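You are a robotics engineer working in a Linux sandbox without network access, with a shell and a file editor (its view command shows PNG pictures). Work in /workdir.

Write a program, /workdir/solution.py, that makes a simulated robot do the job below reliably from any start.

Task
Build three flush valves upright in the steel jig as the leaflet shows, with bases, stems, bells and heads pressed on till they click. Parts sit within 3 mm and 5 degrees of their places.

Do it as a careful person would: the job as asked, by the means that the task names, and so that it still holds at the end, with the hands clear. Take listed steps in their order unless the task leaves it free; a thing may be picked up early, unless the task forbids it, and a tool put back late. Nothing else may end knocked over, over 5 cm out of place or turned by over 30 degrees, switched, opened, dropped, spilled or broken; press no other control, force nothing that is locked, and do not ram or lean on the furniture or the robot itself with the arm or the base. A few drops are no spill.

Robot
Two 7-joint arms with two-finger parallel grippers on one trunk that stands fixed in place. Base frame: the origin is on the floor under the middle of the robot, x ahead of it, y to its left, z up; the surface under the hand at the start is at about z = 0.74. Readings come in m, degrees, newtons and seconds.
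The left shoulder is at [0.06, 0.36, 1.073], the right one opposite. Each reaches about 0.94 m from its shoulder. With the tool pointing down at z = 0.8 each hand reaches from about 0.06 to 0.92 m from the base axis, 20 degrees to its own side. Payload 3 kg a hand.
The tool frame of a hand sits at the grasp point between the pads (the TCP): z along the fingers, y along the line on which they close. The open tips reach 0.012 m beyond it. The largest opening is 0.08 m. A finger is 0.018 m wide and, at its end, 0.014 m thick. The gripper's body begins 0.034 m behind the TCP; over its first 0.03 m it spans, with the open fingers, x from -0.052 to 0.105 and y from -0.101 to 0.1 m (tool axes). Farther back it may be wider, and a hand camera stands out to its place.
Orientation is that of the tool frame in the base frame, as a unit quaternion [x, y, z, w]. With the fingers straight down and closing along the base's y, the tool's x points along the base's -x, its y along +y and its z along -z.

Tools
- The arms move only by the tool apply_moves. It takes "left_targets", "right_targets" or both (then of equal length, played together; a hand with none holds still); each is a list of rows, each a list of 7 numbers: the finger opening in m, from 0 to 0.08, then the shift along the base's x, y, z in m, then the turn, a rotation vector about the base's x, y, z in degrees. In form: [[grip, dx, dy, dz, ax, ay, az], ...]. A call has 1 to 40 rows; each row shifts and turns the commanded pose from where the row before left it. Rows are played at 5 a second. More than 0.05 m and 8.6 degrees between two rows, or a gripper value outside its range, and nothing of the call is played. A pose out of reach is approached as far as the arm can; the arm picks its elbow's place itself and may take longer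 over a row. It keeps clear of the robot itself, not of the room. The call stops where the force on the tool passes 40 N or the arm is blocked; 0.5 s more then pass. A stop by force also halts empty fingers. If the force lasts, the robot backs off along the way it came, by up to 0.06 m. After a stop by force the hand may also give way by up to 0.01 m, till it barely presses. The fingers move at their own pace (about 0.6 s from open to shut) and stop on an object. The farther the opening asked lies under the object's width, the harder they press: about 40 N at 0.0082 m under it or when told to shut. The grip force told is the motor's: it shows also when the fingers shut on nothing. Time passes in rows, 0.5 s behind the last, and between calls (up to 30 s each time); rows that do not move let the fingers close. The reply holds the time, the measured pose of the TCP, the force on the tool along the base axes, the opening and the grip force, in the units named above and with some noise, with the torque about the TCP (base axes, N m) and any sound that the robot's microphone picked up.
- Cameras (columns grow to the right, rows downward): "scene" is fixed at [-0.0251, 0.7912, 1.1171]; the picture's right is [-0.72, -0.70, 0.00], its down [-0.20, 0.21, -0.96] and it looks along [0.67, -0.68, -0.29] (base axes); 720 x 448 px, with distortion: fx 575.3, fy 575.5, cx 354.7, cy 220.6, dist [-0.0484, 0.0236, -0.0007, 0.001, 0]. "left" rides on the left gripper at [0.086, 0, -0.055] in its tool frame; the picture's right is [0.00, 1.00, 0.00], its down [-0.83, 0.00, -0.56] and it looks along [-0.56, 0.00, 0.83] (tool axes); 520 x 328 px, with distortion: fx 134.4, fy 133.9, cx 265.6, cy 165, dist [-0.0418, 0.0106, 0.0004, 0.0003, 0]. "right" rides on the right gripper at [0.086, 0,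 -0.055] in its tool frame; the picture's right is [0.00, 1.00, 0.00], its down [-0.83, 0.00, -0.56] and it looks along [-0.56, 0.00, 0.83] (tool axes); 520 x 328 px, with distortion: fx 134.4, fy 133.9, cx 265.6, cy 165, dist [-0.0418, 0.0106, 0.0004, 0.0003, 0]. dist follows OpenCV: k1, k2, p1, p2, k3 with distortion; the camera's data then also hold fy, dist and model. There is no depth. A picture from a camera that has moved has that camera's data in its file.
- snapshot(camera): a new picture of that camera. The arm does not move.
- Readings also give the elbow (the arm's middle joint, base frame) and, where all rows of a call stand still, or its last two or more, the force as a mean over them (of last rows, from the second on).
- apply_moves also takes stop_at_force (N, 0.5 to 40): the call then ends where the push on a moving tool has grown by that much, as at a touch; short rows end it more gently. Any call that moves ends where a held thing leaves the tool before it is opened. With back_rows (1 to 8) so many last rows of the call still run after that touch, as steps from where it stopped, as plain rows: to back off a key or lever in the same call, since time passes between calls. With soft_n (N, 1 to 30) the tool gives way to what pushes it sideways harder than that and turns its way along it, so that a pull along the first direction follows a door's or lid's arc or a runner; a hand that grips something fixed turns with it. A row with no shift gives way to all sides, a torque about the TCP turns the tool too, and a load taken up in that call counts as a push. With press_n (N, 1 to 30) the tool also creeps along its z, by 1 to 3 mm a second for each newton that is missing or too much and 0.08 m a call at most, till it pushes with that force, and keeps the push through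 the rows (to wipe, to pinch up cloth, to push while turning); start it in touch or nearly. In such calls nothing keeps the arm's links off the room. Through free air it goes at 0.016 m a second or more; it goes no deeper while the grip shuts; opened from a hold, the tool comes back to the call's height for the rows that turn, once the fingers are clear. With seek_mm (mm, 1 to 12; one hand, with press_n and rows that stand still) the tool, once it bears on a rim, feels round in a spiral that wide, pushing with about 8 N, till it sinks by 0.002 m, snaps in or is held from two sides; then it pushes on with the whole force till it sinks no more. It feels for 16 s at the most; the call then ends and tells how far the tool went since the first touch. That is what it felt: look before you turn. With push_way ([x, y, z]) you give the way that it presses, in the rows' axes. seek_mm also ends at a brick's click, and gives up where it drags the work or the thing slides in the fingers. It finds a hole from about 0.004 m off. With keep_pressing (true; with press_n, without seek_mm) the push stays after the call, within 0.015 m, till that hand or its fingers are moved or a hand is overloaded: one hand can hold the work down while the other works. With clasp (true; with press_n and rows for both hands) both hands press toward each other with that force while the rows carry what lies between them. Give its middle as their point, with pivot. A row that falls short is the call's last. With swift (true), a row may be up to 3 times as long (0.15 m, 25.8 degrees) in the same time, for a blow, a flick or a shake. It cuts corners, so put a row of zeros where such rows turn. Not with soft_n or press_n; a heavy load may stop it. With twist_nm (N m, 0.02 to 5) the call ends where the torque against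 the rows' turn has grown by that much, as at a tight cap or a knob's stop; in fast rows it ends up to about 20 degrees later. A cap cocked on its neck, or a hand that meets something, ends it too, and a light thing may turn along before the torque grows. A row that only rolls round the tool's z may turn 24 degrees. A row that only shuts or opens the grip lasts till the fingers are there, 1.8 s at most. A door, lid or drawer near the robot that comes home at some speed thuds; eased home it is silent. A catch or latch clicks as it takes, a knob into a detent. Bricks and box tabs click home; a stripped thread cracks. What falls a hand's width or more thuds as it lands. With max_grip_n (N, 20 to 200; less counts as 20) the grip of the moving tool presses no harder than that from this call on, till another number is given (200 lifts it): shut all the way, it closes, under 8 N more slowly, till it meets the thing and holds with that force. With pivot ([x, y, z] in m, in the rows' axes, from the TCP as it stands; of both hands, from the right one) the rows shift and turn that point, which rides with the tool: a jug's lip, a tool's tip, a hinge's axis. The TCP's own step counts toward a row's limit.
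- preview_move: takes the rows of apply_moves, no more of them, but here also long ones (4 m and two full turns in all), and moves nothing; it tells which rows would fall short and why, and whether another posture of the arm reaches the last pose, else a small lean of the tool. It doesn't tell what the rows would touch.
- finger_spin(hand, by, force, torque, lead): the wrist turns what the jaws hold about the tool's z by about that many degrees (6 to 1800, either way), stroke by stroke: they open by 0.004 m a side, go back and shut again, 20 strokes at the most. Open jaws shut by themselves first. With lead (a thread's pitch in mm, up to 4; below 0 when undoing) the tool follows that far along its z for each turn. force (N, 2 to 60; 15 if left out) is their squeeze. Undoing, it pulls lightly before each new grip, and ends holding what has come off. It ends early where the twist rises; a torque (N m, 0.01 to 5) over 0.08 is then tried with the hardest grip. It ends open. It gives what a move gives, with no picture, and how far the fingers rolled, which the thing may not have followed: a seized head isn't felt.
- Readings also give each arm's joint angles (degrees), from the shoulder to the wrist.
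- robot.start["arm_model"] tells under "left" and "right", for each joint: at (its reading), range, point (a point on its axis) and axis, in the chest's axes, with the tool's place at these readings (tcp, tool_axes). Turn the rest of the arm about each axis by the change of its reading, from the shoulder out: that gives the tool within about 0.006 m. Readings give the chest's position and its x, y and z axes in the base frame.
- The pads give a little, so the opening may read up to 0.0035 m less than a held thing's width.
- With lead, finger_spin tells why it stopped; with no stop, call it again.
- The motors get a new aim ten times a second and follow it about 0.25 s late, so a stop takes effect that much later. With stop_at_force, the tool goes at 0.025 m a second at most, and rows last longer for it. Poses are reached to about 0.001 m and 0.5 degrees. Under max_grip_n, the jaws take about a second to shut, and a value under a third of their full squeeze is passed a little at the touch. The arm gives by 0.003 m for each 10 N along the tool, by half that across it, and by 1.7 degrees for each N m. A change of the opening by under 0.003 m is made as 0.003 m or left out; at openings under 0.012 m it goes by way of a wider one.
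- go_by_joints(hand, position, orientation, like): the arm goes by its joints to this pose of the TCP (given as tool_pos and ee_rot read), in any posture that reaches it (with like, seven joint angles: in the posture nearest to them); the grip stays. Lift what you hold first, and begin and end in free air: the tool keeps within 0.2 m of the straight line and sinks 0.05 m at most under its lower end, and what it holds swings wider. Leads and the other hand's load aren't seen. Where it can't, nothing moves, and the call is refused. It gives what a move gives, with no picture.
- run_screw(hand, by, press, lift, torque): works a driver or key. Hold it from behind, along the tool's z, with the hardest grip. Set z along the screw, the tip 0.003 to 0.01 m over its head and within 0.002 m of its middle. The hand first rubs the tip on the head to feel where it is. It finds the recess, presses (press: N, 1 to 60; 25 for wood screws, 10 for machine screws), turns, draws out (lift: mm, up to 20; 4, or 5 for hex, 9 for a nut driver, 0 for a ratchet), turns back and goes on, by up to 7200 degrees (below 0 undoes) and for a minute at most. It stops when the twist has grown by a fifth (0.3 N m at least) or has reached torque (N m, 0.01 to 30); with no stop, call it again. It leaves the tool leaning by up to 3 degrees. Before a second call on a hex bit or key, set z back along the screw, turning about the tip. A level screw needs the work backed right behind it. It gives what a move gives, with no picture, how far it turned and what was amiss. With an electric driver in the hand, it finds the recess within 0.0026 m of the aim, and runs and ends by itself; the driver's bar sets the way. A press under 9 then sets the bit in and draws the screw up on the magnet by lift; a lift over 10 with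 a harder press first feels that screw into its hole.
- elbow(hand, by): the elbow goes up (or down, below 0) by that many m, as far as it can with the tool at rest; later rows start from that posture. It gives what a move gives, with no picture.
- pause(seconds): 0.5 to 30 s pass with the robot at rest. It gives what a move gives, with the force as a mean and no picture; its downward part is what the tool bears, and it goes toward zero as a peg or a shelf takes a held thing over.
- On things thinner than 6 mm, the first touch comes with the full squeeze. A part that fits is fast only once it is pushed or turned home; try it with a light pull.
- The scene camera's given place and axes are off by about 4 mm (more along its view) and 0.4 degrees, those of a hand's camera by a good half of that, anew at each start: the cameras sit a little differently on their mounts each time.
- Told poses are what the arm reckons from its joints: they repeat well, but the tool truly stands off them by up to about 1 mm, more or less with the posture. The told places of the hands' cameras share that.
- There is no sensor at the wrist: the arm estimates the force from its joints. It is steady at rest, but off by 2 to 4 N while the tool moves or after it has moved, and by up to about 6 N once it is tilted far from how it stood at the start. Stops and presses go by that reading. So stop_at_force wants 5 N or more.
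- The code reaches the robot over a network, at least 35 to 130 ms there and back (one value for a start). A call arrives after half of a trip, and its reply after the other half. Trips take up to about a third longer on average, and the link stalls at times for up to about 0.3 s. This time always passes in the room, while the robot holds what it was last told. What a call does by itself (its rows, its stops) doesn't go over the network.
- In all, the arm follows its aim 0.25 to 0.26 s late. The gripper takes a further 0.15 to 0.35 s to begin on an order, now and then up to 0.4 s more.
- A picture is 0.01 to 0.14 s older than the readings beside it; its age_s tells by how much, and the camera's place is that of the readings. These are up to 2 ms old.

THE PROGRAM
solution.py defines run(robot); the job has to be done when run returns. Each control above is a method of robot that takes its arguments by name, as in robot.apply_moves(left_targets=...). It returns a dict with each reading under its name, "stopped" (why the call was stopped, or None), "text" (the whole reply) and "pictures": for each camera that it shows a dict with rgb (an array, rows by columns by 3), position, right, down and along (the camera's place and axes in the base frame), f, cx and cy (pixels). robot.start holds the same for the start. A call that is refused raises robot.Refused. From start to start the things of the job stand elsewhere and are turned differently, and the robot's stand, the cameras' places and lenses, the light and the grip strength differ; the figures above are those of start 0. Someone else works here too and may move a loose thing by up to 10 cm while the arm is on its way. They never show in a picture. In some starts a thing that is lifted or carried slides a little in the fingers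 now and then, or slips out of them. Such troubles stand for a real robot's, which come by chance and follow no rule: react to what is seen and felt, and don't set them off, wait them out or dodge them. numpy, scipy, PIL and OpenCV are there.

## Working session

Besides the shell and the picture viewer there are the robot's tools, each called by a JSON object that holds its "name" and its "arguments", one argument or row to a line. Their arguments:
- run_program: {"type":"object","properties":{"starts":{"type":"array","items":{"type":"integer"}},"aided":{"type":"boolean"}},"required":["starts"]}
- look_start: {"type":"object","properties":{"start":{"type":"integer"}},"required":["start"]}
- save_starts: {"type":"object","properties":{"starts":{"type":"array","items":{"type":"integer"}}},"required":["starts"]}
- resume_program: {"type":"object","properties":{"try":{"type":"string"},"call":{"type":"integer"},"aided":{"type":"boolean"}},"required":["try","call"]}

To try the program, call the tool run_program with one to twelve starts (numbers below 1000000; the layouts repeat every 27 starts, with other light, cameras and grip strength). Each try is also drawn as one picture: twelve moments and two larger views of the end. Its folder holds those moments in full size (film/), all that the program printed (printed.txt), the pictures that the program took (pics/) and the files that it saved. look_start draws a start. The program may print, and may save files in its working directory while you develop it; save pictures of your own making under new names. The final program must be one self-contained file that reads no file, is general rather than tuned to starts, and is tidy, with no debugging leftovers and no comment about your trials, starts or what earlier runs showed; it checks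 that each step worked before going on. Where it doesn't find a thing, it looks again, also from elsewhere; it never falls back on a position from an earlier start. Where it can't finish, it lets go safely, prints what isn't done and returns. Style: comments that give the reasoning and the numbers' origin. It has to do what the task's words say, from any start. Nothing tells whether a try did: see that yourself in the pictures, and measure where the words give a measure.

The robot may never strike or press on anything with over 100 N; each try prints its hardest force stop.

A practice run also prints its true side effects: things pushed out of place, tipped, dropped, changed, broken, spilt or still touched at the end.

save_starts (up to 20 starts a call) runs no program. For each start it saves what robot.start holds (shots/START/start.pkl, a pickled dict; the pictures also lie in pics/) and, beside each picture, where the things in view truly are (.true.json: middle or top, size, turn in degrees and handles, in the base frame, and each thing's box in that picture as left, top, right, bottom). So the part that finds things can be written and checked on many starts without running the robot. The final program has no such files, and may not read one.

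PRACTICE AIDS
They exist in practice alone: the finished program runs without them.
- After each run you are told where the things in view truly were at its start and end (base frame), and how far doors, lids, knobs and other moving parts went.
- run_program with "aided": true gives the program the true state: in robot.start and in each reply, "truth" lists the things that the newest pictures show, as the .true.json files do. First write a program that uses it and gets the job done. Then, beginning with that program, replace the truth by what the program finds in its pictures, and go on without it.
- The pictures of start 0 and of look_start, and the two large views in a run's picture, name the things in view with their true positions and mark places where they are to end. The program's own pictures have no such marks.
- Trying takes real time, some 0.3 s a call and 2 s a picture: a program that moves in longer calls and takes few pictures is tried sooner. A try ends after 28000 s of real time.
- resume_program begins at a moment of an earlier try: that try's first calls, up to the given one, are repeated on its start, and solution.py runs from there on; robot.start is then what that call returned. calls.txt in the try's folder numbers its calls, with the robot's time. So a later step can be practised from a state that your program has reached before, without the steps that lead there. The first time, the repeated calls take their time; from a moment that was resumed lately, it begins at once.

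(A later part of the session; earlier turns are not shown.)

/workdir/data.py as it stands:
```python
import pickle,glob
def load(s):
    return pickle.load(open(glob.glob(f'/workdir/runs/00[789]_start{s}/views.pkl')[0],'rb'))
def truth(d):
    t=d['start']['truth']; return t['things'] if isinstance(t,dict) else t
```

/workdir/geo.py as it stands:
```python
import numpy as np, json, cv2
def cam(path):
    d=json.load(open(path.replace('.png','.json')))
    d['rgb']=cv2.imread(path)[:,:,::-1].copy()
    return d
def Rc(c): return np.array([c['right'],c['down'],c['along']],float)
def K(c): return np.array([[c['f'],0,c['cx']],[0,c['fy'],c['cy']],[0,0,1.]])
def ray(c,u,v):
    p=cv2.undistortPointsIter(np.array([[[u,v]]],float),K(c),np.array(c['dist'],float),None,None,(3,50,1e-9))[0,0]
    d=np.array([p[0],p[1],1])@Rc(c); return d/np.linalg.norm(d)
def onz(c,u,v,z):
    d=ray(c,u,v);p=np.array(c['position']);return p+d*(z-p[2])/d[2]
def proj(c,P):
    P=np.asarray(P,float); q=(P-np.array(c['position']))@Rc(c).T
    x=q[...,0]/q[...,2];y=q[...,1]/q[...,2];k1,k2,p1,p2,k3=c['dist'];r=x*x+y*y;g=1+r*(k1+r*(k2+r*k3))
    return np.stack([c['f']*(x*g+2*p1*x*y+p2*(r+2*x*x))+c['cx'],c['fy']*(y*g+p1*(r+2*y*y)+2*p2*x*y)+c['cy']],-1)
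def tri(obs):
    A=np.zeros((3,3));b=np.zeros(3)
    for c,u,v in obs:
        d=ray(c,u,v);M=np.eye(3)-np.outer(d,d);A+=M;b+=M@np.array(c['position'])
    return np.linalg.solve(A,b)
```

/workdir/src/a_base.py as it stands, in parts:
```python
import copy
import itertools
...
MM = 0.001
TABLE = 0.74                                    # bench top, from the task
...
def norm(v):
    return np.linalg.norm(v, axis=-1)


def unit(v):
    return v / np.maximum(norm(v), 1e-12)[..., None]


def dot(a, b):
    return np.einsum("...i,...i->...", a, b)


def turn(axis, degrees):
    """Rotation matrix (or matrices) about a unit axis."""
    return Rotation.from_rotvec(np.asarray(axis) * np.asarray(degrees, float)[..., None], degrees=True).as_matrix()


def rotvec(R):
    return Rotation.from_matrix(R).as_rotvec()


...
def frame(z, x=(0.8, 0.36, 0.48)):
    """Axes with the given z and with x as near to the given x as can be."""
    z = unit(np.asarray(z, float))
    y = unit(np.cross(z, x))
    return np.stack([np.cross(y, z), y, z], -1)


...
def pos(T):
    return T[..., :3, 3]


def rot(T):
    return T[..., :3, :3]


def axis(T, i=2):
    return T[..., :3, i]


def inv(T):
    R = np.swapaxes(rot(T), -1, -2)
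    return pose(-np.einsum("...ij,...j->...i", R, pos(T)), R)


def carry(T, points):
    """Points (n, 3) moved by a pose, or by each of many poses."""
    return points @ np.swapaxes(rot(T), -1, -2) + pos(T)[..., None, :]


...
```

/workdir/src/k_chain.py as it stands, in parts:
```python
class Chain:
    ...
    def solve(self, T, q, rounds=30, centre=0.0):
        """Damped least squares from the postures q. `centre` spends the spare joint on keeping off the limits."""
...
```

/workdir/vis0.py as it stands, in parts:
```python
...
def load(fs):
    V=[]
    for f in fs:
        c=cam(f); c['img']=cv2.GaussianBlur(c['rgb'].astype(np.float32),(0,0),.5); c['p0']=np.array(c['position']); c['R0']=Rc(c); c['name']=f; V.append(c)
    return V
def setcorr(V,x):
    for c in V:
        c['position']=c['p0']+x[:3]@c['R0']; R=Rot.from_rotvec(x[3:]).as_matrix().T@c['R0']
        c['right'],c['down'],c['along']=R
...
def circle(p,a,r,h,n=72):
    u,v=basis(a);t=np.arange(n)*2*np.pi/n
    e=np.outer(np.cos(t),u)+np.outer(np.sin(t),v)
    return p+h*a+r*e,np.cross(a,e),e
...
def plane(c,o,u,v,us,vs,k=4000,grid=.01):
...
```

View /workdir/v/a.png

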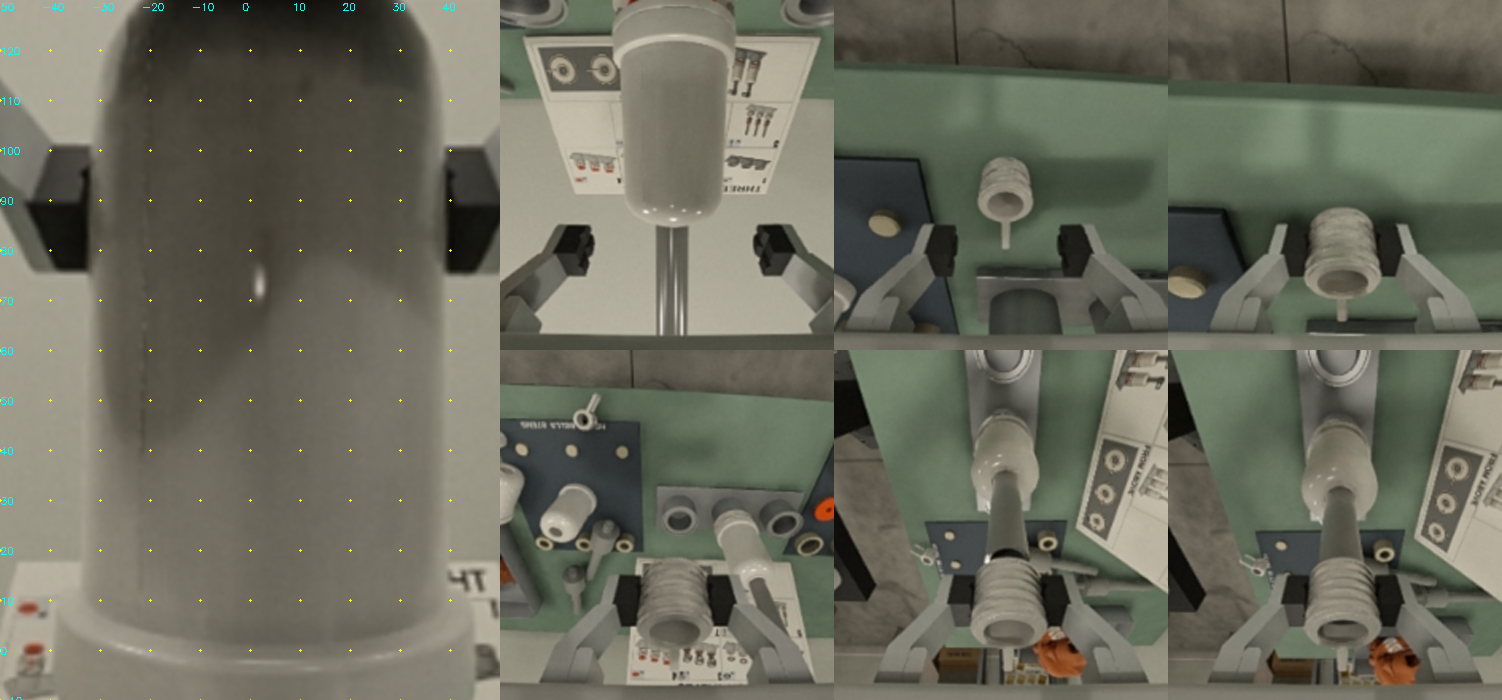

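{"name": "resume_program", "arguments": {
  "try": "018_start0",
  "call": 107,
  "aided": true
}}

```text
start 0: the program ran to its end; ended at 162 s after 21 calls; force stops 0; side effects: fv head1 is still touched; picture: runs/022_start0/film.png
truly, at the start (base frame, m): outlet washer middle [0.467, 0.427, 0.759], turned -90.0 degrees; disc seal middle [0.569, 0.427, 0.76], turned -90.0 degrees; outlet washer middle [0.467, 0.33, 0.759], turned -90.0 degrees; disc seal middle [0.569, 0.33, 0.76], turned -90.0 degrees; outlet washer middle [0.467, 0.233, 0.759], turned -90.0 degrees; disc seal middle [0.569, 0.233, 0.76], turned -90.0 degrees; outlet base middle [0.675, 0.427, 0.787], turned -90.0 degrees; overflow stem middle [0.689, -0.223, 0.866], turned -90.0 degrees; valve bell middle [0.576, -0.225, 0.805], turned -89.0 degrees; lifting head middle [0.44, -0.127, 0.754], turned 3.0 degrees; outlet base middle [0.675, 0.33, 0.787], turned -65.0 degrees; overflow stem middle [0.715, -0.295, 0.768], turned 34.0 degrees; valve bell middle [0.578, -0.322, 0.805], turned -49.0 degrees; lifting head middle [0.396, -0.266, 0.758], turned 148.0 degrees; outlet base middle [0.675, 0.233, 0.787], turned -40.0 degrees; overflow stem middle [0.888, -0.385, 0.763], turned -92.0 degrees
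truly, at the end (base frame, m): outlet washer middle [0.467, 0.427, 0.759], turned -90.0 degrees; disc seal middle [0.569, 0.427, 0.76], turned -90.0 degrees; outlet washer middle [0.467, 0.33, 0.759], turned -90.0 degrees; disc seal middle [0.591, 0.009, 0.812], turned -92.0 degrees; outlet washer middle [0.59, 0.01, 0.801], turned -90.0 degrees; disc seal middle [0.569, 0.233, 0.76], turned -90.0 degrees; outlet base middle [0.675, 0.427, 0.787], turned -90.0 degrees; overflow stem middle [0.591, 0.009, 0.928], turned -92.0 degrees; valve bell middle [0.59, 0.01, 0.89], turned -59.0 degrees; lifting head middle [0.599, 0.018, 1.117], turned 91.0 degrees; outlet base middle [0.675, 0.33, 0.787], turned -65.0 degrees; overflow stem middle [0.718, -0.293, 0.768], turned 34.0 degrees; valve bell middle [0.578, -0.322, 0.805], turned -49.0 degrees; lifting head middle [0.396, -0.266, 0.758], turned 148.0 degrees; outlet base middle [0.59, 0.01, 0.797], turned -41.0 degrees; overflow stem middle [0.888, -0.385, 0.763], turned -92.0 degrees
```

```bash
cd /workdir; cat > t2.py <<'EOF'
import pickle
from vis0 import *
o=pickle.load(open('runs/022_start0/c.pkl','rb'))
x=np.load('corr0_left.npy')
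def fix(c):
    c['p0']=np.array(c['position']);c['R0']=Rc(c);setcorr([c],x);return c
ims=[]
for i in (1,3):
    c=fix(o[i][0]);p,R=o[i][2]
    ims.append(plane(c,[p[0],p[1],1.12-.002-.0145],[1,0,0],[0,0,1],(-.025,.055),(-.01,.04),k=7000,grid=.005))
b=[]
for i in (8,9):
    c=fix(o[i][0])
    b.append(plane(c,[.5905,.0095,.831],[1,0,0],[0,0,1],(-.05,.05),(-.045,.13),k=4000))
b=np.hstack(b);a=np.vstack([im[:350] for im in ims])
cv2.imwrite('v/a.png',np.hstack([a[:700],b[:700]]))
EOF
python3 t2.py
```

```text
(no output)
```

View /workdir/v/a.png

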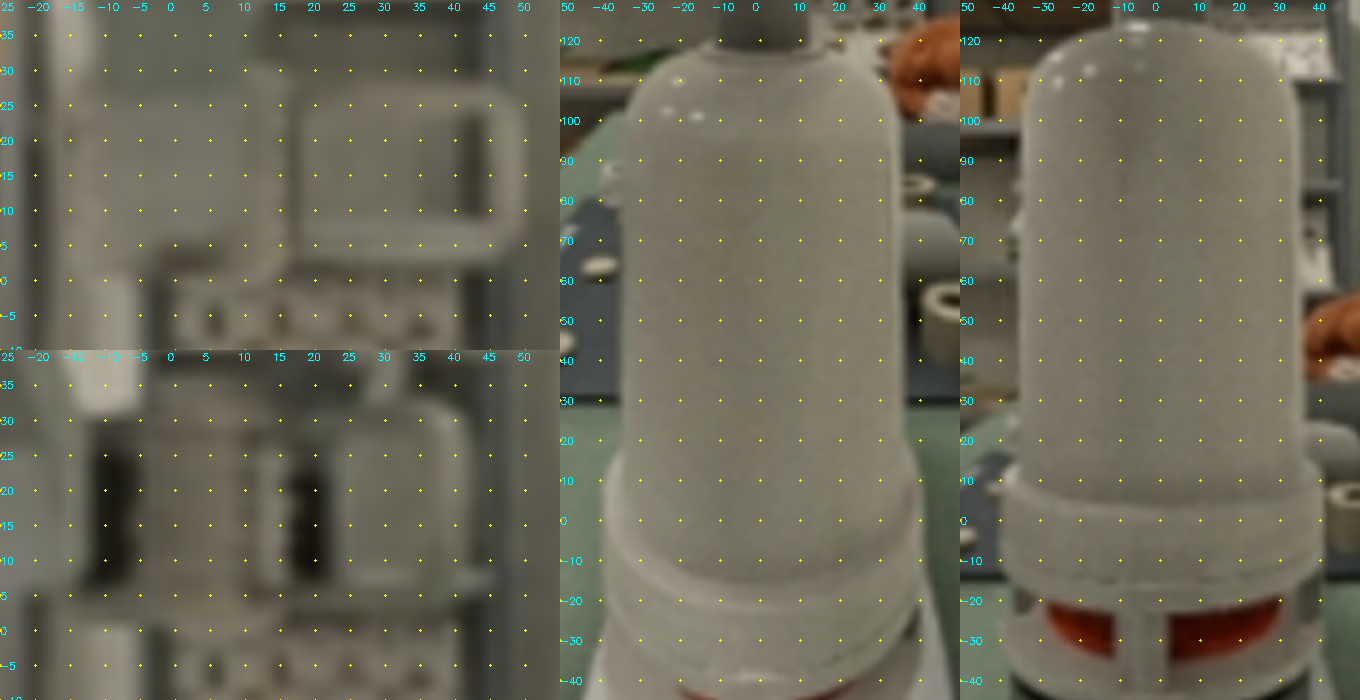

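```bash
cd /workdir
cat > t3.py <<'EOF'
import data,cv2,numpy as np
ims=[];raw=[]
for s in (0,3,10,13,22,23,24,25):
    d=data.load(s); 
    for h in('right','left'):
        I=np.concatenate([cv2.GaussianBlur(c['rgb'].astype(np.float32),(0,0),.8)[:200].reshape(-1,3) for c in d['views'] if c['hand']==h][:16])+4
        u=np.log(I[:,0]/I[:,1]);v=np.log(I[:,2]/I[:,1])
        H,_,_=np.histogram2d(v,u,bins=190,range=[[-.55,.4],[-.55,.4]]);H=np.log1p(H);im=cv2.applyColorMap((H/H.max()*255).astype(np.uint8),cv2.COLORMAP_INFERNO)
        cv2.line(im,(110,0),(110,190),(90,90,90));cv2.line(im,(0,110),(190,110),(90,90,90));cv2.putText(im,'%d %s'%(s,h),(2,12),0,.4,(255,255,255));ims.append(im)
    raw.append(d['views'][4]['rgb'][:260,70:450,::-1])
cv2.imwrite('v/a.png',np.vstack([np.hstack(ims[:8]),np.hstack(ims[8:]),np.hstack(raw[:4]),np.hstack(raw[4:])]))
EOF
python3 t3.py
```

```text
(no output)
```

View /workdir/v/a.png

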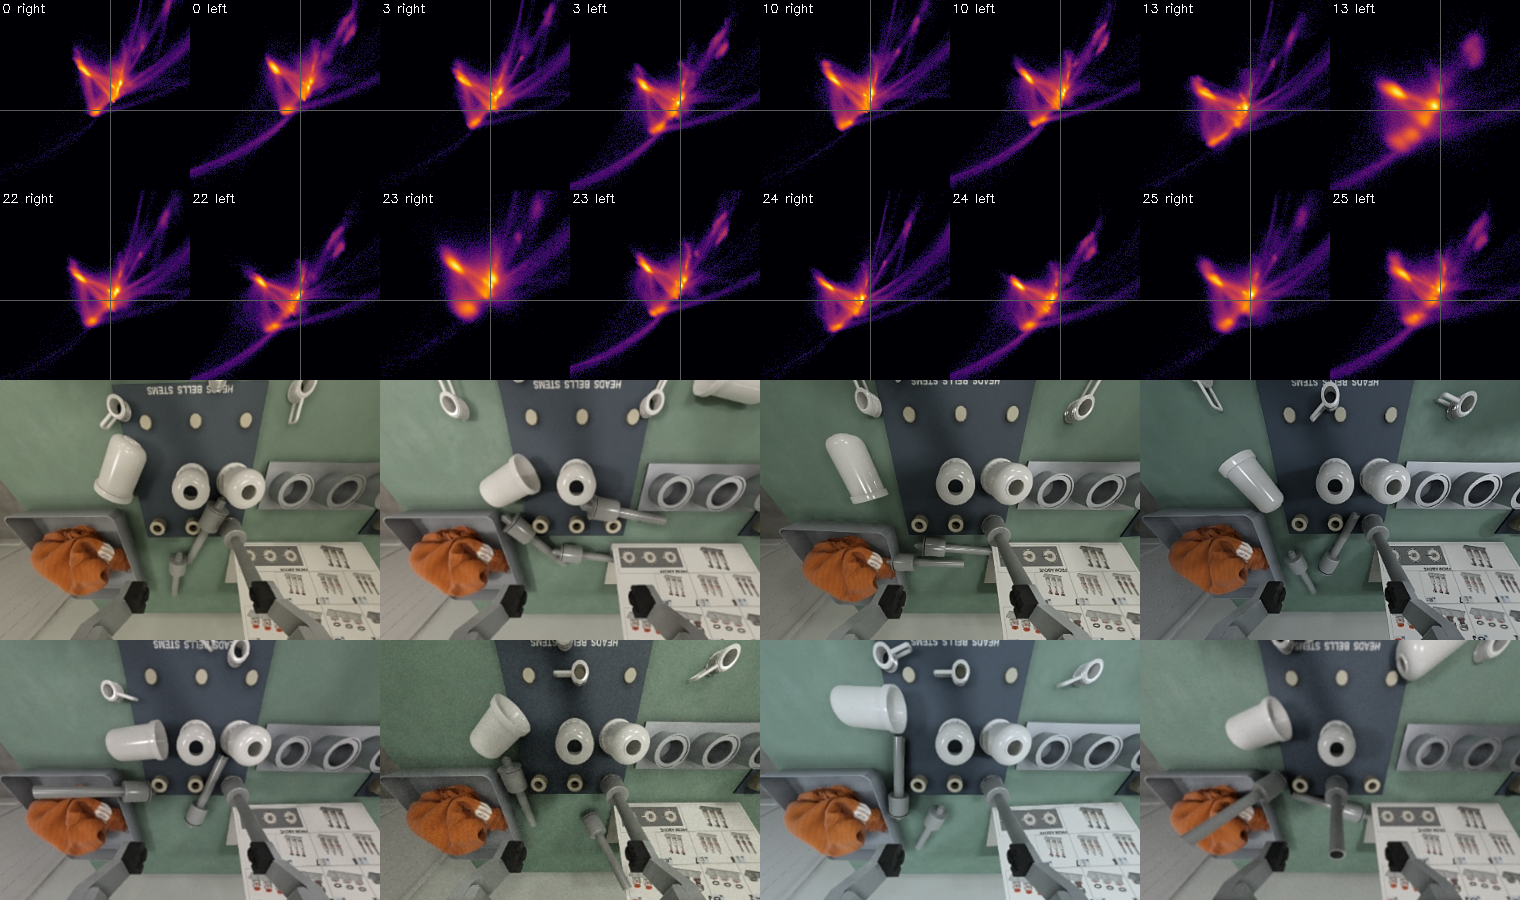

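```bash
cd /workdir
cat > src/b_shape.py <<'EOF'
# ---------------------------------------------------------------- shapes

class Turned:
    """A piece turned about an upright axis. Its profile lists radius, height, ... in mm, counter-clockwise."""

    CELL, RIM = 0.5 * MM, 0.05

    def __init__(self, profile, at=(0, 0)):
        self.corners = np.reshape(profile, (-1, 2)) * MM
        self.at = np.array([*at, 0]) * MM
        (_, foot), (radius, top) = self.corners.min(0), self.corners.max(0)
        self.low, self.high = self.at + [-radius, -radius, foot], self.at + [radius, radius, top]
        self.origin = np.array([0, foot - self.RIM])
        self.size = np.array([radius + self.RIM, top - foot + 2 * self.RIM])
        wall = np.zeros(np.round(self.size / self.CELL).astype(int)[::-1] + 1, np.uint8)
        cv2.fillPoly(wall, [np.round((self.corners - self.origin) / self.CELL).astype(np.int32)], 1)
        filled = np.maximum.accumulate(wall[:, ::-1], 1)[:, ::-1]
        self.tables = [((ndimage.distance_transform_edt(1 - m) - ndimage.distance_transform_edt(m) + m) * self.CELL)
                       .astype(np.float32) for m in (wall, filled)]

    def distance(self, p, solid):
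        r, h = np.hypot(p[..., 0] - self.at[0], p[..., 1] - self.at[1]), p[..., 2] - self.origin[1]
        r0, h0 = np.minimum(r, self.size[0]), np.clip(h, 0, self.size[1])
        return self.tables[solid][(h0 / self.CELL + 0.5).astype(int), (r0 / self.CELL + 0.5).astype(int)] + np.hypot(r - r0, h - h0)

    def sides(self):
        """Start, run and outward normal of each side of the profile."""
        run = np.roll(self.corners, -1, 0) - self.corners
        return self.corners, run, unit(run[:, ::-1] * [1, -1])

    def edges(self, step):
        """Points on the rings, each with its tangent and the normals of the two faces that meet there."""
        corners, _, normals = self.sides()
        for (r, h), n1, n2 in zip(corners, np.roll(normals, 1, 0), normals):
            if r > 0:
                for a in np.linspace(0, 2 * np.pi, max(8, int(2 * np.pi * r / step)), endpoint=False):
                    e = np.array([np.cos(a), np.sin(a), 0])
                    yield self.at + r * e + h * Z, np.cross(Z, e), n1[0] * e + n1[1] * Z, n2[0] * e + n2[1] * Z

    def flanks(self, step):
        """Points of the profile whose outline runs wherever the line of sight grazes them."""
        for start, run, n in zip(*self.sides()):
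            count = int(norm(run) / step + 0.6) * (n[0] > 0.2)
            for i, side in itertools.product(range(count), (-1, 1)):
                yield (*self.at[:2], *(start + run * (i + 0.5) / count), *n, side)


class Block:
    """A box given by two corners in mm, leaning about its y axis if asked."""

    def __init__(self, low, high, lean=0, at=(0, 0, 0)):
        self.half = np.subtract(high, low) * MM / 2
        self.pose = pose(np.array(at) * MM, turn(Y, lean)) @ pose(np.add(high, low) * MM / 2)
        self.corners = carry(self.pose, self.half * list(itertools.product((-1, 1), repeat=3)))
        self.low, self.high = self.corners.min(0), self.corners.max(0)

    def distance(self, p, solid):
        d = np.abs((p - pos(self.pose)) @ rot(self.pose)) - self.half
        return norm(np.maximum(d, 0)) + np.minimum(d.max(-1), 0)

    def edges(self, step):
        for i, s1, s2 in itertools.product(range(3), (-1, 1), (-1, 1)):
            t, n1, n2 = np.roll(rot(self.pose).T, -i, 0) * [[1], [s1], [s2]]
            a, b, c = np.roll(self.half, -i)
            count = int(2 * a / step + 0.3)
            for k in range(count):
                yield pos(self.pose) + t * a * ((2 * k + 1) / count - 1) + n1 * b + n2 * c, t, n1, n2

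    def flanks(self, step):
        return ()


class Shape:
    """A rigid form made of pieces. `step` is the spacing of the points at which its edges are looked for."""

    def __init__(self, name, pieces, step):
        self.name, self.pieces = name, pieces
        self.low, self.high = np.min([p.low for p in pieces], 0), np.max([p.high for p in pieces], 0)
        self.middle, self.radius = (self.low + self.high) / 2, norm(self.high - self.low) / 2
        self.round = len(pieces) == 1 and isinstance(pieces[0], Turned)
        self.edges = np.array([e for p in pieces for e in p.edges(step * MM)])
        self.edges = self.edges[self.distance(self.edges[:, 0]) > -MM]
        self.flanks = np.reshape([f for p in pieces for f in p.flanks(step * MM)], (-1, 7))

    def distance(self, p, solid=False):
        return np.min([piece.distance(p, solid) for piece in self.pieces], 0)

    def outline(self, eyes, thin=1):
        """The edges seen from each eye: points, tangents, outward normals, and which of them face it."""
        point, tangent, n1, n2 = np.swapaxes(self.edges[::thin], 0, 1)
        sight = eyes[:, None] - point
        front1, front2 = dot(sight, n1) > 0, dot(sight, n2) > 0
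        faces = (front1 != front2) | (front1 & (dot(n1, n2) < 0.75))

        x, y, r, h, nr, nh, side = self.flanks[::thin].T
        dx, dy = eyes[:, :1] - x, eyes[:, 1:2] - y
        graze = (r - nh * (eyes[:, 2:] - h) / nr) / np.maximum(np.hypot(dx, dy), 1e-6)
        a = np.arctan2(dy, dx) + side * np.arccos(np.clip(graze, -1, 1))
        e = np.stack([np.cos(a), np.sin(a), 0 * a], -1)
        r, nr, nh = r[:, None], nr[:, None], nh[:, None]
        flank = np.stack([x, y, h], -1) + r * e, nr * Z - nh * e, nr * e + nh * Z
        joined = [np.concatenate([np.broadcast_to(a, sight.shape), b], 1) for a, b in zip((point, tangent, unit(n1 + n2)), flank)]
        return *joined, np.concatenate([faces, np.abs(graze) < 1], 1)


class Thing:
    """A shape at a pose."""

    def __init__(self, shape, T):
        self.shape, self.pose, self.support = shape, T, 0.0

    @property
    def middle(self):
        return carry(self.pose, self.shape.middle[None])[0]

    def local(self, points):
        return (points - pos(self.pose)) @ rot(self.pose)

    def distance(self, points, reach=0.05):
        """Distance from the thing, its hollows counted as solid; beyond `reach` just that from its bounding box."""
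        p = self.local(points)
        d = norm(np.maximum(np.maximum(self.shape.low - p, p - self.shape.high), 0))
        near = d < reach
        d[near] = self.shape.distance(p[near], True)
        return d

    def hides(self, points, eye):
        """Whether the thing stands between each point and the eye, found by marching along the lines of sight."""
        p = self.local(points)
        way = self.local(eye) - p
        with np.errstate(divide="ignore", invalid="ignore"):
            a, b = (self.shape.low - p) / way, (self.shape.high - p) / way
        t, end = np.maximum(np.minimum(a, b).max(-1), 0), np.minimum(np.maximum(a, b).min(-1), 1)
        hidden, length, live = np.zeros(len(p), bool), norm(way), np.arange(len(p))
        for stride in 1.5 * MM * 1.12 ** np.arange(30):
            live = live[(t[live] < end[live]) & ~hidden[live]]
            if not len(live):
                break
            d = self.shape.distance(p[live] + t[live, None] * way[live])
            hidden[live] = d <= 0
            t[live] += np.maximum(d, stride) / length[live]
        return hidden
EOF
cat > src/c_parts.py <<'EOF'
def tube(inner, outer, foot, top, at=(0, 0)):
    return Turned([inner, foot, outer, foot, outer, top, inner, top], at)


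# The parts and the furniture, in mm, as measured in close pictures. A part's frame lies in its foot, z up.
WASHER = Shape("washer", [tube(24, 32, 0, 6)], 6)
SEAL = Shape("seal", [tube(6, 29, 0, 3.5)], 6)
BASE = Shape("base", [Turned([18.5, 0, 23, 0, 23, 51, 39, 51, 39, 55, 18.5, 55]),
                      Turned([31, 72, 39, 72, 39, 76, 33.3, 76, 33.3, 83, 31, 83])], 7)
STEM = Shape("stem", [Turned([0, 0, 5.3, 0, 5.3, 4, 10, 4, 10, 25, 29.5, 25, 29.5, 28, 27, 30, 27, 88, 12, 88, 12, 238, 10, 238, 10, 100, 0, 100])], 6)
BELL = Shape("bell", [Turned([35, 0, 39, 0, 39, 12, 34.5, 12, 33.3, 95, 32, 103, 28.5, 110, 23, 115, 16, 118, 13, 118, 13, 114, 24, 111, 31, 100, 32, 10])], 6)
HEAD = Shape("head", [Turned([12.3, 0, 15.5, 0, 15.5, 29, 10, 29, 10, 27.5, 12.3, 27.5]),
                      Block((15, -2.5, 2), (48.5, 2.5, 6.5)), Block((15, -2.5, 23), (48.5, 2.5, 27.5)),
                      Block((44, -2.5, 6.5), (48.5, 2.5, 23))], 4)

PITCH = 112
JIG = Shape("jig", [Block((-54, -168, 0), (54, 168, 10))]
            + [Turned([25, 10, 37, 10, 37, 60, 33.5, 60, 33.5, 58, 25, 58], (0, y)) for y in (-PITCH, 0, PITCH)], 9)
EOF
cat > src/d_view.py <<'EOF'
# ---------------------------------------------------------------- pictures

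class Mount:
    """What is learnt about one camera: how it really sits, and which hue the bench has in its pictures."""

    def __init__(self, metres, degrees):
        self.doubt = np.repeat([metres, np.radians(degrees)], 3)
        self.error = np.zeros(6)
        self.bench = []


def twist(d):
    return pose(d[:3], Rotation.from_rotvec(d[3:]).as_matrix())


class View:
    """One picture, with the place it was taken from. `gap` is the finger opening, for a camera on a hand."""

    def __init__(self, picture, mount, gap=None):
        self.mount = mount
        axes = np.array([picture[k] for k in ("right", "down", "along")]).T
        self.told = pose(picture["position"], Rotation.from_matrix(axes).as_matrix())
        self.focal = np.array([picture["f"], picture.get("fy", picture["f"])])
        self.centre = np.array([picture["cx"], picture["cy"]])
        self.dist = picture.get("dist", np.zeros(5))
        self.rgb = np.asarray(picture["rgb"])
        self.open = np.zeros(self.rgb.shape[:2], np.uint8)
        self.open[3:-3, 3:-3] = 1
        if gap is not None:
            self.blank_hand(gap)

    def blank_hand(self, gap):
        """Leave out the palm, which fills the picture's lower edge, and the fingers."""
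        self.open[int(self.centre[1] + 0.72 * self.focal[1]):] = 0
        for block in fingers(gap):
            hull = cv2.convexHull(self.lens(carry(inv(CAMERA), block.corners)).astype(np.int32))
            cv2.fillConvexPoly(self.open, hull, 0)
            cv2.polylines(self.open, [hull], True, 0, 9)

    @property
    def pose(self):
        return self.told @ twist(self.mount.error)

    @property
    def eye(self):
        return pos(self.pose)

    def lens(self, q):
        """Pixels of points given in the camera's frame."""
        depth = np.maximum(q[..., 2], 1e-3)
        x, y = q[..., 0] / depth, q[..., 1] / depth
        k1, k2, p1, p2, k3 = self.dist
        r = np.minimum(x * x + y * y, 6)
        g = 1 + r * (k1 + r * (k2 + r * k3))
        return np.stack([x * g + 2 * p1 * x * y + p2 * (r + 2 * x * x), y * g + 2 * p2 * x * y + p1 * (r + 2 * y * y)], -1) * self.focal + self.centre

    def project(self, points):
        """Points in the camera's frame, their pixels, the flat index of these, and whether the picture shows them."""
        T = self.pose
        q = (points - pos(T)) @ rot(T)
        pixels = self.lens(q)
        rows, columns = self.open.shape
        index = (np.clip(pixels[..., 1], 0, rows - 1) + 0.5).astype(int) * columns + (np.clip(pixels[..., 0], 0, columns - 1) + 0.5).astype(int)
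        return q, pixels, index, (q[..., 2] > 0.02) & (self.open.ravel()[index] > 0)

    def across(self, q, pixels, tangents):
        """The direction in the picture that crosses each edge."""
        t = unit(self.lens(q + 1e-4 * tangents @ rot(self.pose)) - pixels)
        return np.stack([-t[..., 1], t[..., 0]], -1)

    @functools.cached_property
    def edges(self):
        """Edge strength at twice the resolution, as a vector of twice the edge's angle, in units of the grain.

        Projected on an expected direction, such vectors give zero on average for clutter and noise."""
        image = np.sqrt(self.rgb.astype(np.float32) + 6)
        image = cv2.GaussianBlur(cv2.resize(image, None, fx=2, fy=2, interpolation=cv2.INTER_CUBIC), (0, 0), 0.9)
        gx, gy = cv2.Sobel(image, -1, 1, 0, scale=0.25), cv2.Sobel(image, -1, 0, 1, scale=0.25)
        vectors = cv2.GaussianBlur(np.dstack([(gx * gx - gy * gy).sum(2), 2 * (gx * gy).sum(2)]), (0, 0), 0.7)
        size = np.sqrt(np.hypot(vectors[..., 0], vectors[..., 1])) + 1e-6
        return vectors / (size * (2 * np.percentile(size[::4, ::4], 30) + 0.06))[..., None]

    @functools.cached_property
    def rough_edges(self):
        """The same, with all clear edges alike and smeared over a few pixels, for searching."""
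        level = self.edges / (3 + norm(self.edges))[..., None]
        return cv2.GaussianBlur(cv2.resize(level, None, fx=0.5, fy=0.5, interpolation=cv2.INTER_AREA), (0, 0), 1.5).reshape(-1, 2)

    def measure(self, points, tangents, reach):
        """For each model edge: how many pixels off the picture has it, how strong it is, and how a shift would move it."""
        q, pixels, _, shown = self.project(points)
        n = self.across(q, pixels, tangents)
        scale = self.focal[0] / np.maximum(q[:, 2], 0.02)
        width = np.clip(reach * scale, 1.5, 9)
        steps = np.linspace(-1, 1, 19)
        taps = (2 * (pixels[:, None] + (width[:, None] * steps)[..., None] * n[:, None]) + 0.5).astype(np.float32)
        response = np.einsum("nkc,nc->nk", cv2.remap(self.edges, taps, None, cv2.INTER_CUBIC), doubled(n))
        before, here, after = response[:, :-2], response[:, 1:-1], response[:, 2:]
        peaks = np.where((here >= before) & (here > after), np.maximum(here, 0), 0)
        i, k = np.arange(len(q)), np.argmax(peaks / (peaks + 4) * np.exp(-steps[1:-1] ** 2), 1)
        a, b, c = before[i, k], here[i, k], after[i, k]
        offset = width * (steps[k + 1] + (a - c) / np.minimum(a - 2 * b + c, -1e-6) / 18 * (peaks[i, k] > 0))
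        slope = scale[:, None] * np.column_stack([n, -dot(n, q[:, :2]) * scale / self.focal[0]])
        return offset, peaks[i, k] * shown, slope, q, width


def doubled(n):
    return np.stack([n[..., 0] ** 2 - n[..., 1] ** 2, 2 * n[..., 0] * n[..., 1]], -1)


CAMERA = pose([0.086, 0, -0.055], frame([-0.56, 0, 0.83], Y))       # in the tool's frame, from the task


def fingers(gap):
    """Pad, shank and root of both fingers, as boxes in the tool's frame."""
    g = gap / 2 / MM
    spans = [(9, g, g + 14, -10, 12), (10, g + 4, g + 23, -21, -10), (11, g + 2, g + 27, -37, -21)]
    return [Block((-x, min(s * a, s * b), z0), (x, max(s * a, s * b), z1)) for x, a, b, z0, z1 in spans for s in (-1, 1)]
EOF
cat > src/e_fit.py <<'EOF'
# ---------------------------------------------------------------- fitting shapes to pictures

FREE = np.array([0.02, 0.02, 0.02, 0.3, 0.3, 0.3])           # how far a fit may stray: shifts and turns in its own frame
STANDING = np.array([0.05, 0.05, 1e-5, 1e-5, 1e-5, 0.2])


def visible_edges(thing, views, others=(), thin=1):
    """For each view that shows the thing: the view, and the unhidden edge points and tangents in the thing's frame."""
    eyes = np.array([view.eye for view in views])
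    points, tangents, normals, faces = thing.shape.outline(thing.local(eyes), thin)
    for view, p, face in zip(views, points, faces):
        face &= view.project(carry(thing.pose, p))[3]
    which = np.nonzero(faces)
    starts, seen = carry(thing.pose, points[which] + 1.2 * MM * normals[which]), np.ones(len(which[0]), bool)
    for other in [thing] + [o for o in others if o is not thing]:
        seen[seen] = ~other.hides(starts[seen], eyes[which[0][seen]])
    faces[which] = seen
    return [(view, p[f], t[f]) for view, p, t, f in zip(views, points, tangents, faces) if f.sum() > 5]


def fit(things, views, others=(), reaches=(8, 4, 2), doubt=FREE, mounts=(), thin=1):
    """Move the things (and the cameras on these mounts) till their edges lie on those in the pictures.

    Each stage looks for edges within its reach in mm and takes a few robust Gauss-Newton steps."""
    count = 6 * (len(things) + len(mounts))
    slot = {id(x): slice(6 * i, 6 * i + 6) for i, x in enumerate([*things, *mounts])}
    doubts = [d * [1, 1, 1, 1, 1, 1e-3 if t.shape.round else 1] for t, d in zip(things, np.broadcast_to(doubt, (len(things), 6)))]
    stiffness = np.concatenate(doubts + [m.doubt for m in mounts]) ** -2.0
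    state = np.concatenate([np.zeros(6)] * len(things) + [m.error for m in mounts])
    for reach in reaches:
        edges = [visible_edges(thing, views, others, thin) for thing in things]
        for _ in range(3):
            H, b = np.diag(stiffness), -stiffness * state
            for thing, seen in zip(things, edges):
                for view, points, tangents in seen:
                    offset, strength, slope, q, width = view.measure(carry(thing.pose, points), tangents @ rot(thing.pose).T, reach * MM)
                    J = np.zeros((len(q), count))
                    g = slope @ rot(view.pose).T @ rot(thing.pose)
                    J[:, slot[id(thing)]] = np.hstack([g, np.cross(points - thing.shape.middle, g)])
                    if id(view.mount) in slot:
                        J[:, slot[id(view.mount)]] = -np.hstack([slope, np.cross(q, slope)])
                    # An edge is good to half a pixel and the model to 0.7 mm; neighbouring points err alike.
                    variance = 4 * (0.25 + (0.7 * MM * norm(slope)) ** 2)
                    weight = strength ** 2 / (strength ** 2 + 4) / (1 + (offset / (0.35 * width)) ** 2) ** 2 / variance
                    H += J.T @ (J * weight[:, None])
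                    b += J.T @ (weight * offset)
            step = np.linalg.solve(H, b)
            state += step
            for thing in things:
                thing.pose = thing.pose @ pose(thing.shape.middle) @ twist(step[slot[id(thing)]]) @ pose(-thing.shape.middle)
            for mount in mounts:
                mount.error = state[slot[id(mount)]].copy()
    for thing, seen in zip(things, edges):
        thing.support, thing.seen = support(thing, seen)


def support(thing, edges):
    """The share of a thing's visible edges that the pictures bear out, and how many points that rests on."""
    hits = [np.zeros(0)]
    for view, points, tangents in edges:
        offset, strength, slope, _, _ = view.measure(carry(thing.pose, points), tangents @ rot(thing.pose).T, 2 * MM)
        hits.append(strength ** 2 / (strength ** 2 + 1.5) * np.exp(-0.5 * offset ** 2 / (0.4 + (0.6 * MM * norm(slope)) ** 2)))
    hits = np.concatenate(hits)
    return hits.sum() / (len(hits) + 10), len(hits)


def scan(shape, poses, views, thin=3):
    """A rough score for each of many poses: how well the shape's outline agrees with the pictures' edges."""
    total, count = np.zeros(len(poses)), np.full(len(poses), 30.0)
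    for view, i in itertools.product(views, range(0, len(poses), 500)):
        T = poses[i:i + 500]
        points, tangents, _, faces = shape.outline(carry(inv(T), view.eye[None])[:, 0], thin)
        which = np.nonzero(faces)
        q, pixels, index, shown = view.project(carry(T, points)[which])
        n = view.across(q, pixels, (tangents @ np.swapaxes(rot(T), 1, 2))[which])
        total[i:i + 500] += np.bincount(which[0], dot(view.rough_edges[index], doubled(n)) * shown, len(T))
        count[i:i + 500] += np.bincount(which[0], shown, len(T))
    return total / count
EOF
sed -i 's/^import copy$/import copy\nimport functools/' src/a_base.py
cat > lab.py <<'EOF'
import glob,time,pickle,sys
for f in sorted(glob.glob('/workdir/src/*.py')): exec(compile(open(f).read(),f,'exec'))
import data
np.set_printoptions(precision=4,suppress=True,linewidth=200)
def loadviews(s):
    d=data.load(s); M={'left':Mount(.0025,.3),'right':Mount(.0025,.3),'scene':Mount(.005,.45)}
    V=[View(c,M[c['hand']],.08) for c in d['views']]
    for v,c in zip(V,d['views']): v.hand=c['hand']
    sc=View(d['start']['pictures']['scene'],M['scene']); sc.hand='scene'
    return d,M,V,sc
def draw(view,things,k=2,crop=None,others=None):
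    im=cv2.resize(view.rgb[:,:,::-1],None,fx=k,fy=k,interpolation=cv2.INTER_CUBIC)
    for t in things:
        for v,p,tg in visible_edges(t,[view],things if others is None else others):
            P=carry(t.pose,p);o,s,*_=view.measure(P,tg@rot(t.pose).T,2*MM)
            for u,oo,ss in zip(view.project(P)[1],o,s):
                c=(0,255,0) if abs(oo)<.7 and ss>1.2 else (0,0,255)
                cv2.circle(im,tuple(np.round(((u+.5)*k-.5)*16).astype(int)),int(8*k/2),c,-1,cv2.LINE_AA,4)
    if crop is not None:
        u=(view.project(crop[0][None])[1][0]*k).astype(int);w=crop[1]
        im=cv2.copyMakeBorder(im,w,w,w,w,cv2.BORDER_CONSTANT);u=np.clip(u,0,[im.shape[1]-2*w,im.shape[0]-2*w]);im=im[u[1]:u[1]+2*w,u[0]:u[0]+2*w]
    return im
def sheet(ims,cols,out='/workdir/v/a.png'):
    ims=list(ims)
    while len(ims)%cols: ims.append(ims[0]*0)
    cv2.imwrite(out,np.vstack([np.hstack(ims[i:i+cols]) for i in range(0,len(ims),cols)]))
EOF
cat > t4.py <<'EOF'
from lab import *
d,M,V,sc=loadviews(0)
t=time.time()
g=np.array(list(itertools.product(np.arange(.5,.8,.008),np.arange(-.2,.12,.008),[-3,0,3])))
P=pose(np.c_[g[:,:2],np.full(len(g),TABLE)],turn(Z,g[:,2]))
s=scan(JIG,P,[V[2],V[3],V[25],V[26]],5);print(time.time()-t,g[np.argsort(-s)[:5]],np.sort(-s)[[0,1,2,5,20,100]])
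jig=Thing(JIG,P[s.argmax()]);t=time.time()
fit([jig],V,doubt=STANDING);print(time.time()-t,pos(jig.pose),jig.support,jig.seen)
fit([jig],V+[sc],doubt=STANDING,mounts=list(M.values()),reaches=(4,2,2));print(time.time()-t,pos(jig.pose),np.degrees(rotvec(rot(jig.pose))),jig.support,jig.seen)
for k,m in M.items(): print(k,m.error[:3]*1e3,np.degrees(m.error[3:]))
sheet([draw(v,[jig],3,(jig.middle,380)) for v in (V[17],V[16],V[28],V[3])],2)
EOF
python3 t4.py
```

```text
0.49204039573669434 [[ 0.588  0.008  0.   ]
 [ 0.588  0.016  0.   ]
 [ 0.588  0.008  3.   ]
 [ 0.588  0.016  3.   ]
 [ 0.588  0.008 -3.   ]] [-0.3471 -0.3448 -0.3262 -0.3081 -0.2504 -0.1313]
1.171499252319336 [0.589  0.0095 0.74  ] 0.48210748479666554 10553
1.487114429473877 [0.5898 0.0101 0.74  ] [-0.      0.      0.1106] 0.5832737910585934 10920
left [-0.2795  0.1633 -0.1248] [-0.0789  0.1062  0.3661]
right [-0.6295  0.398  -0.2895] [-0.1499 -0.2393  0.1677]
scene [-0.3611  0.491  -0.641 ] [-0.0639 -0.0565  0.1115]
```

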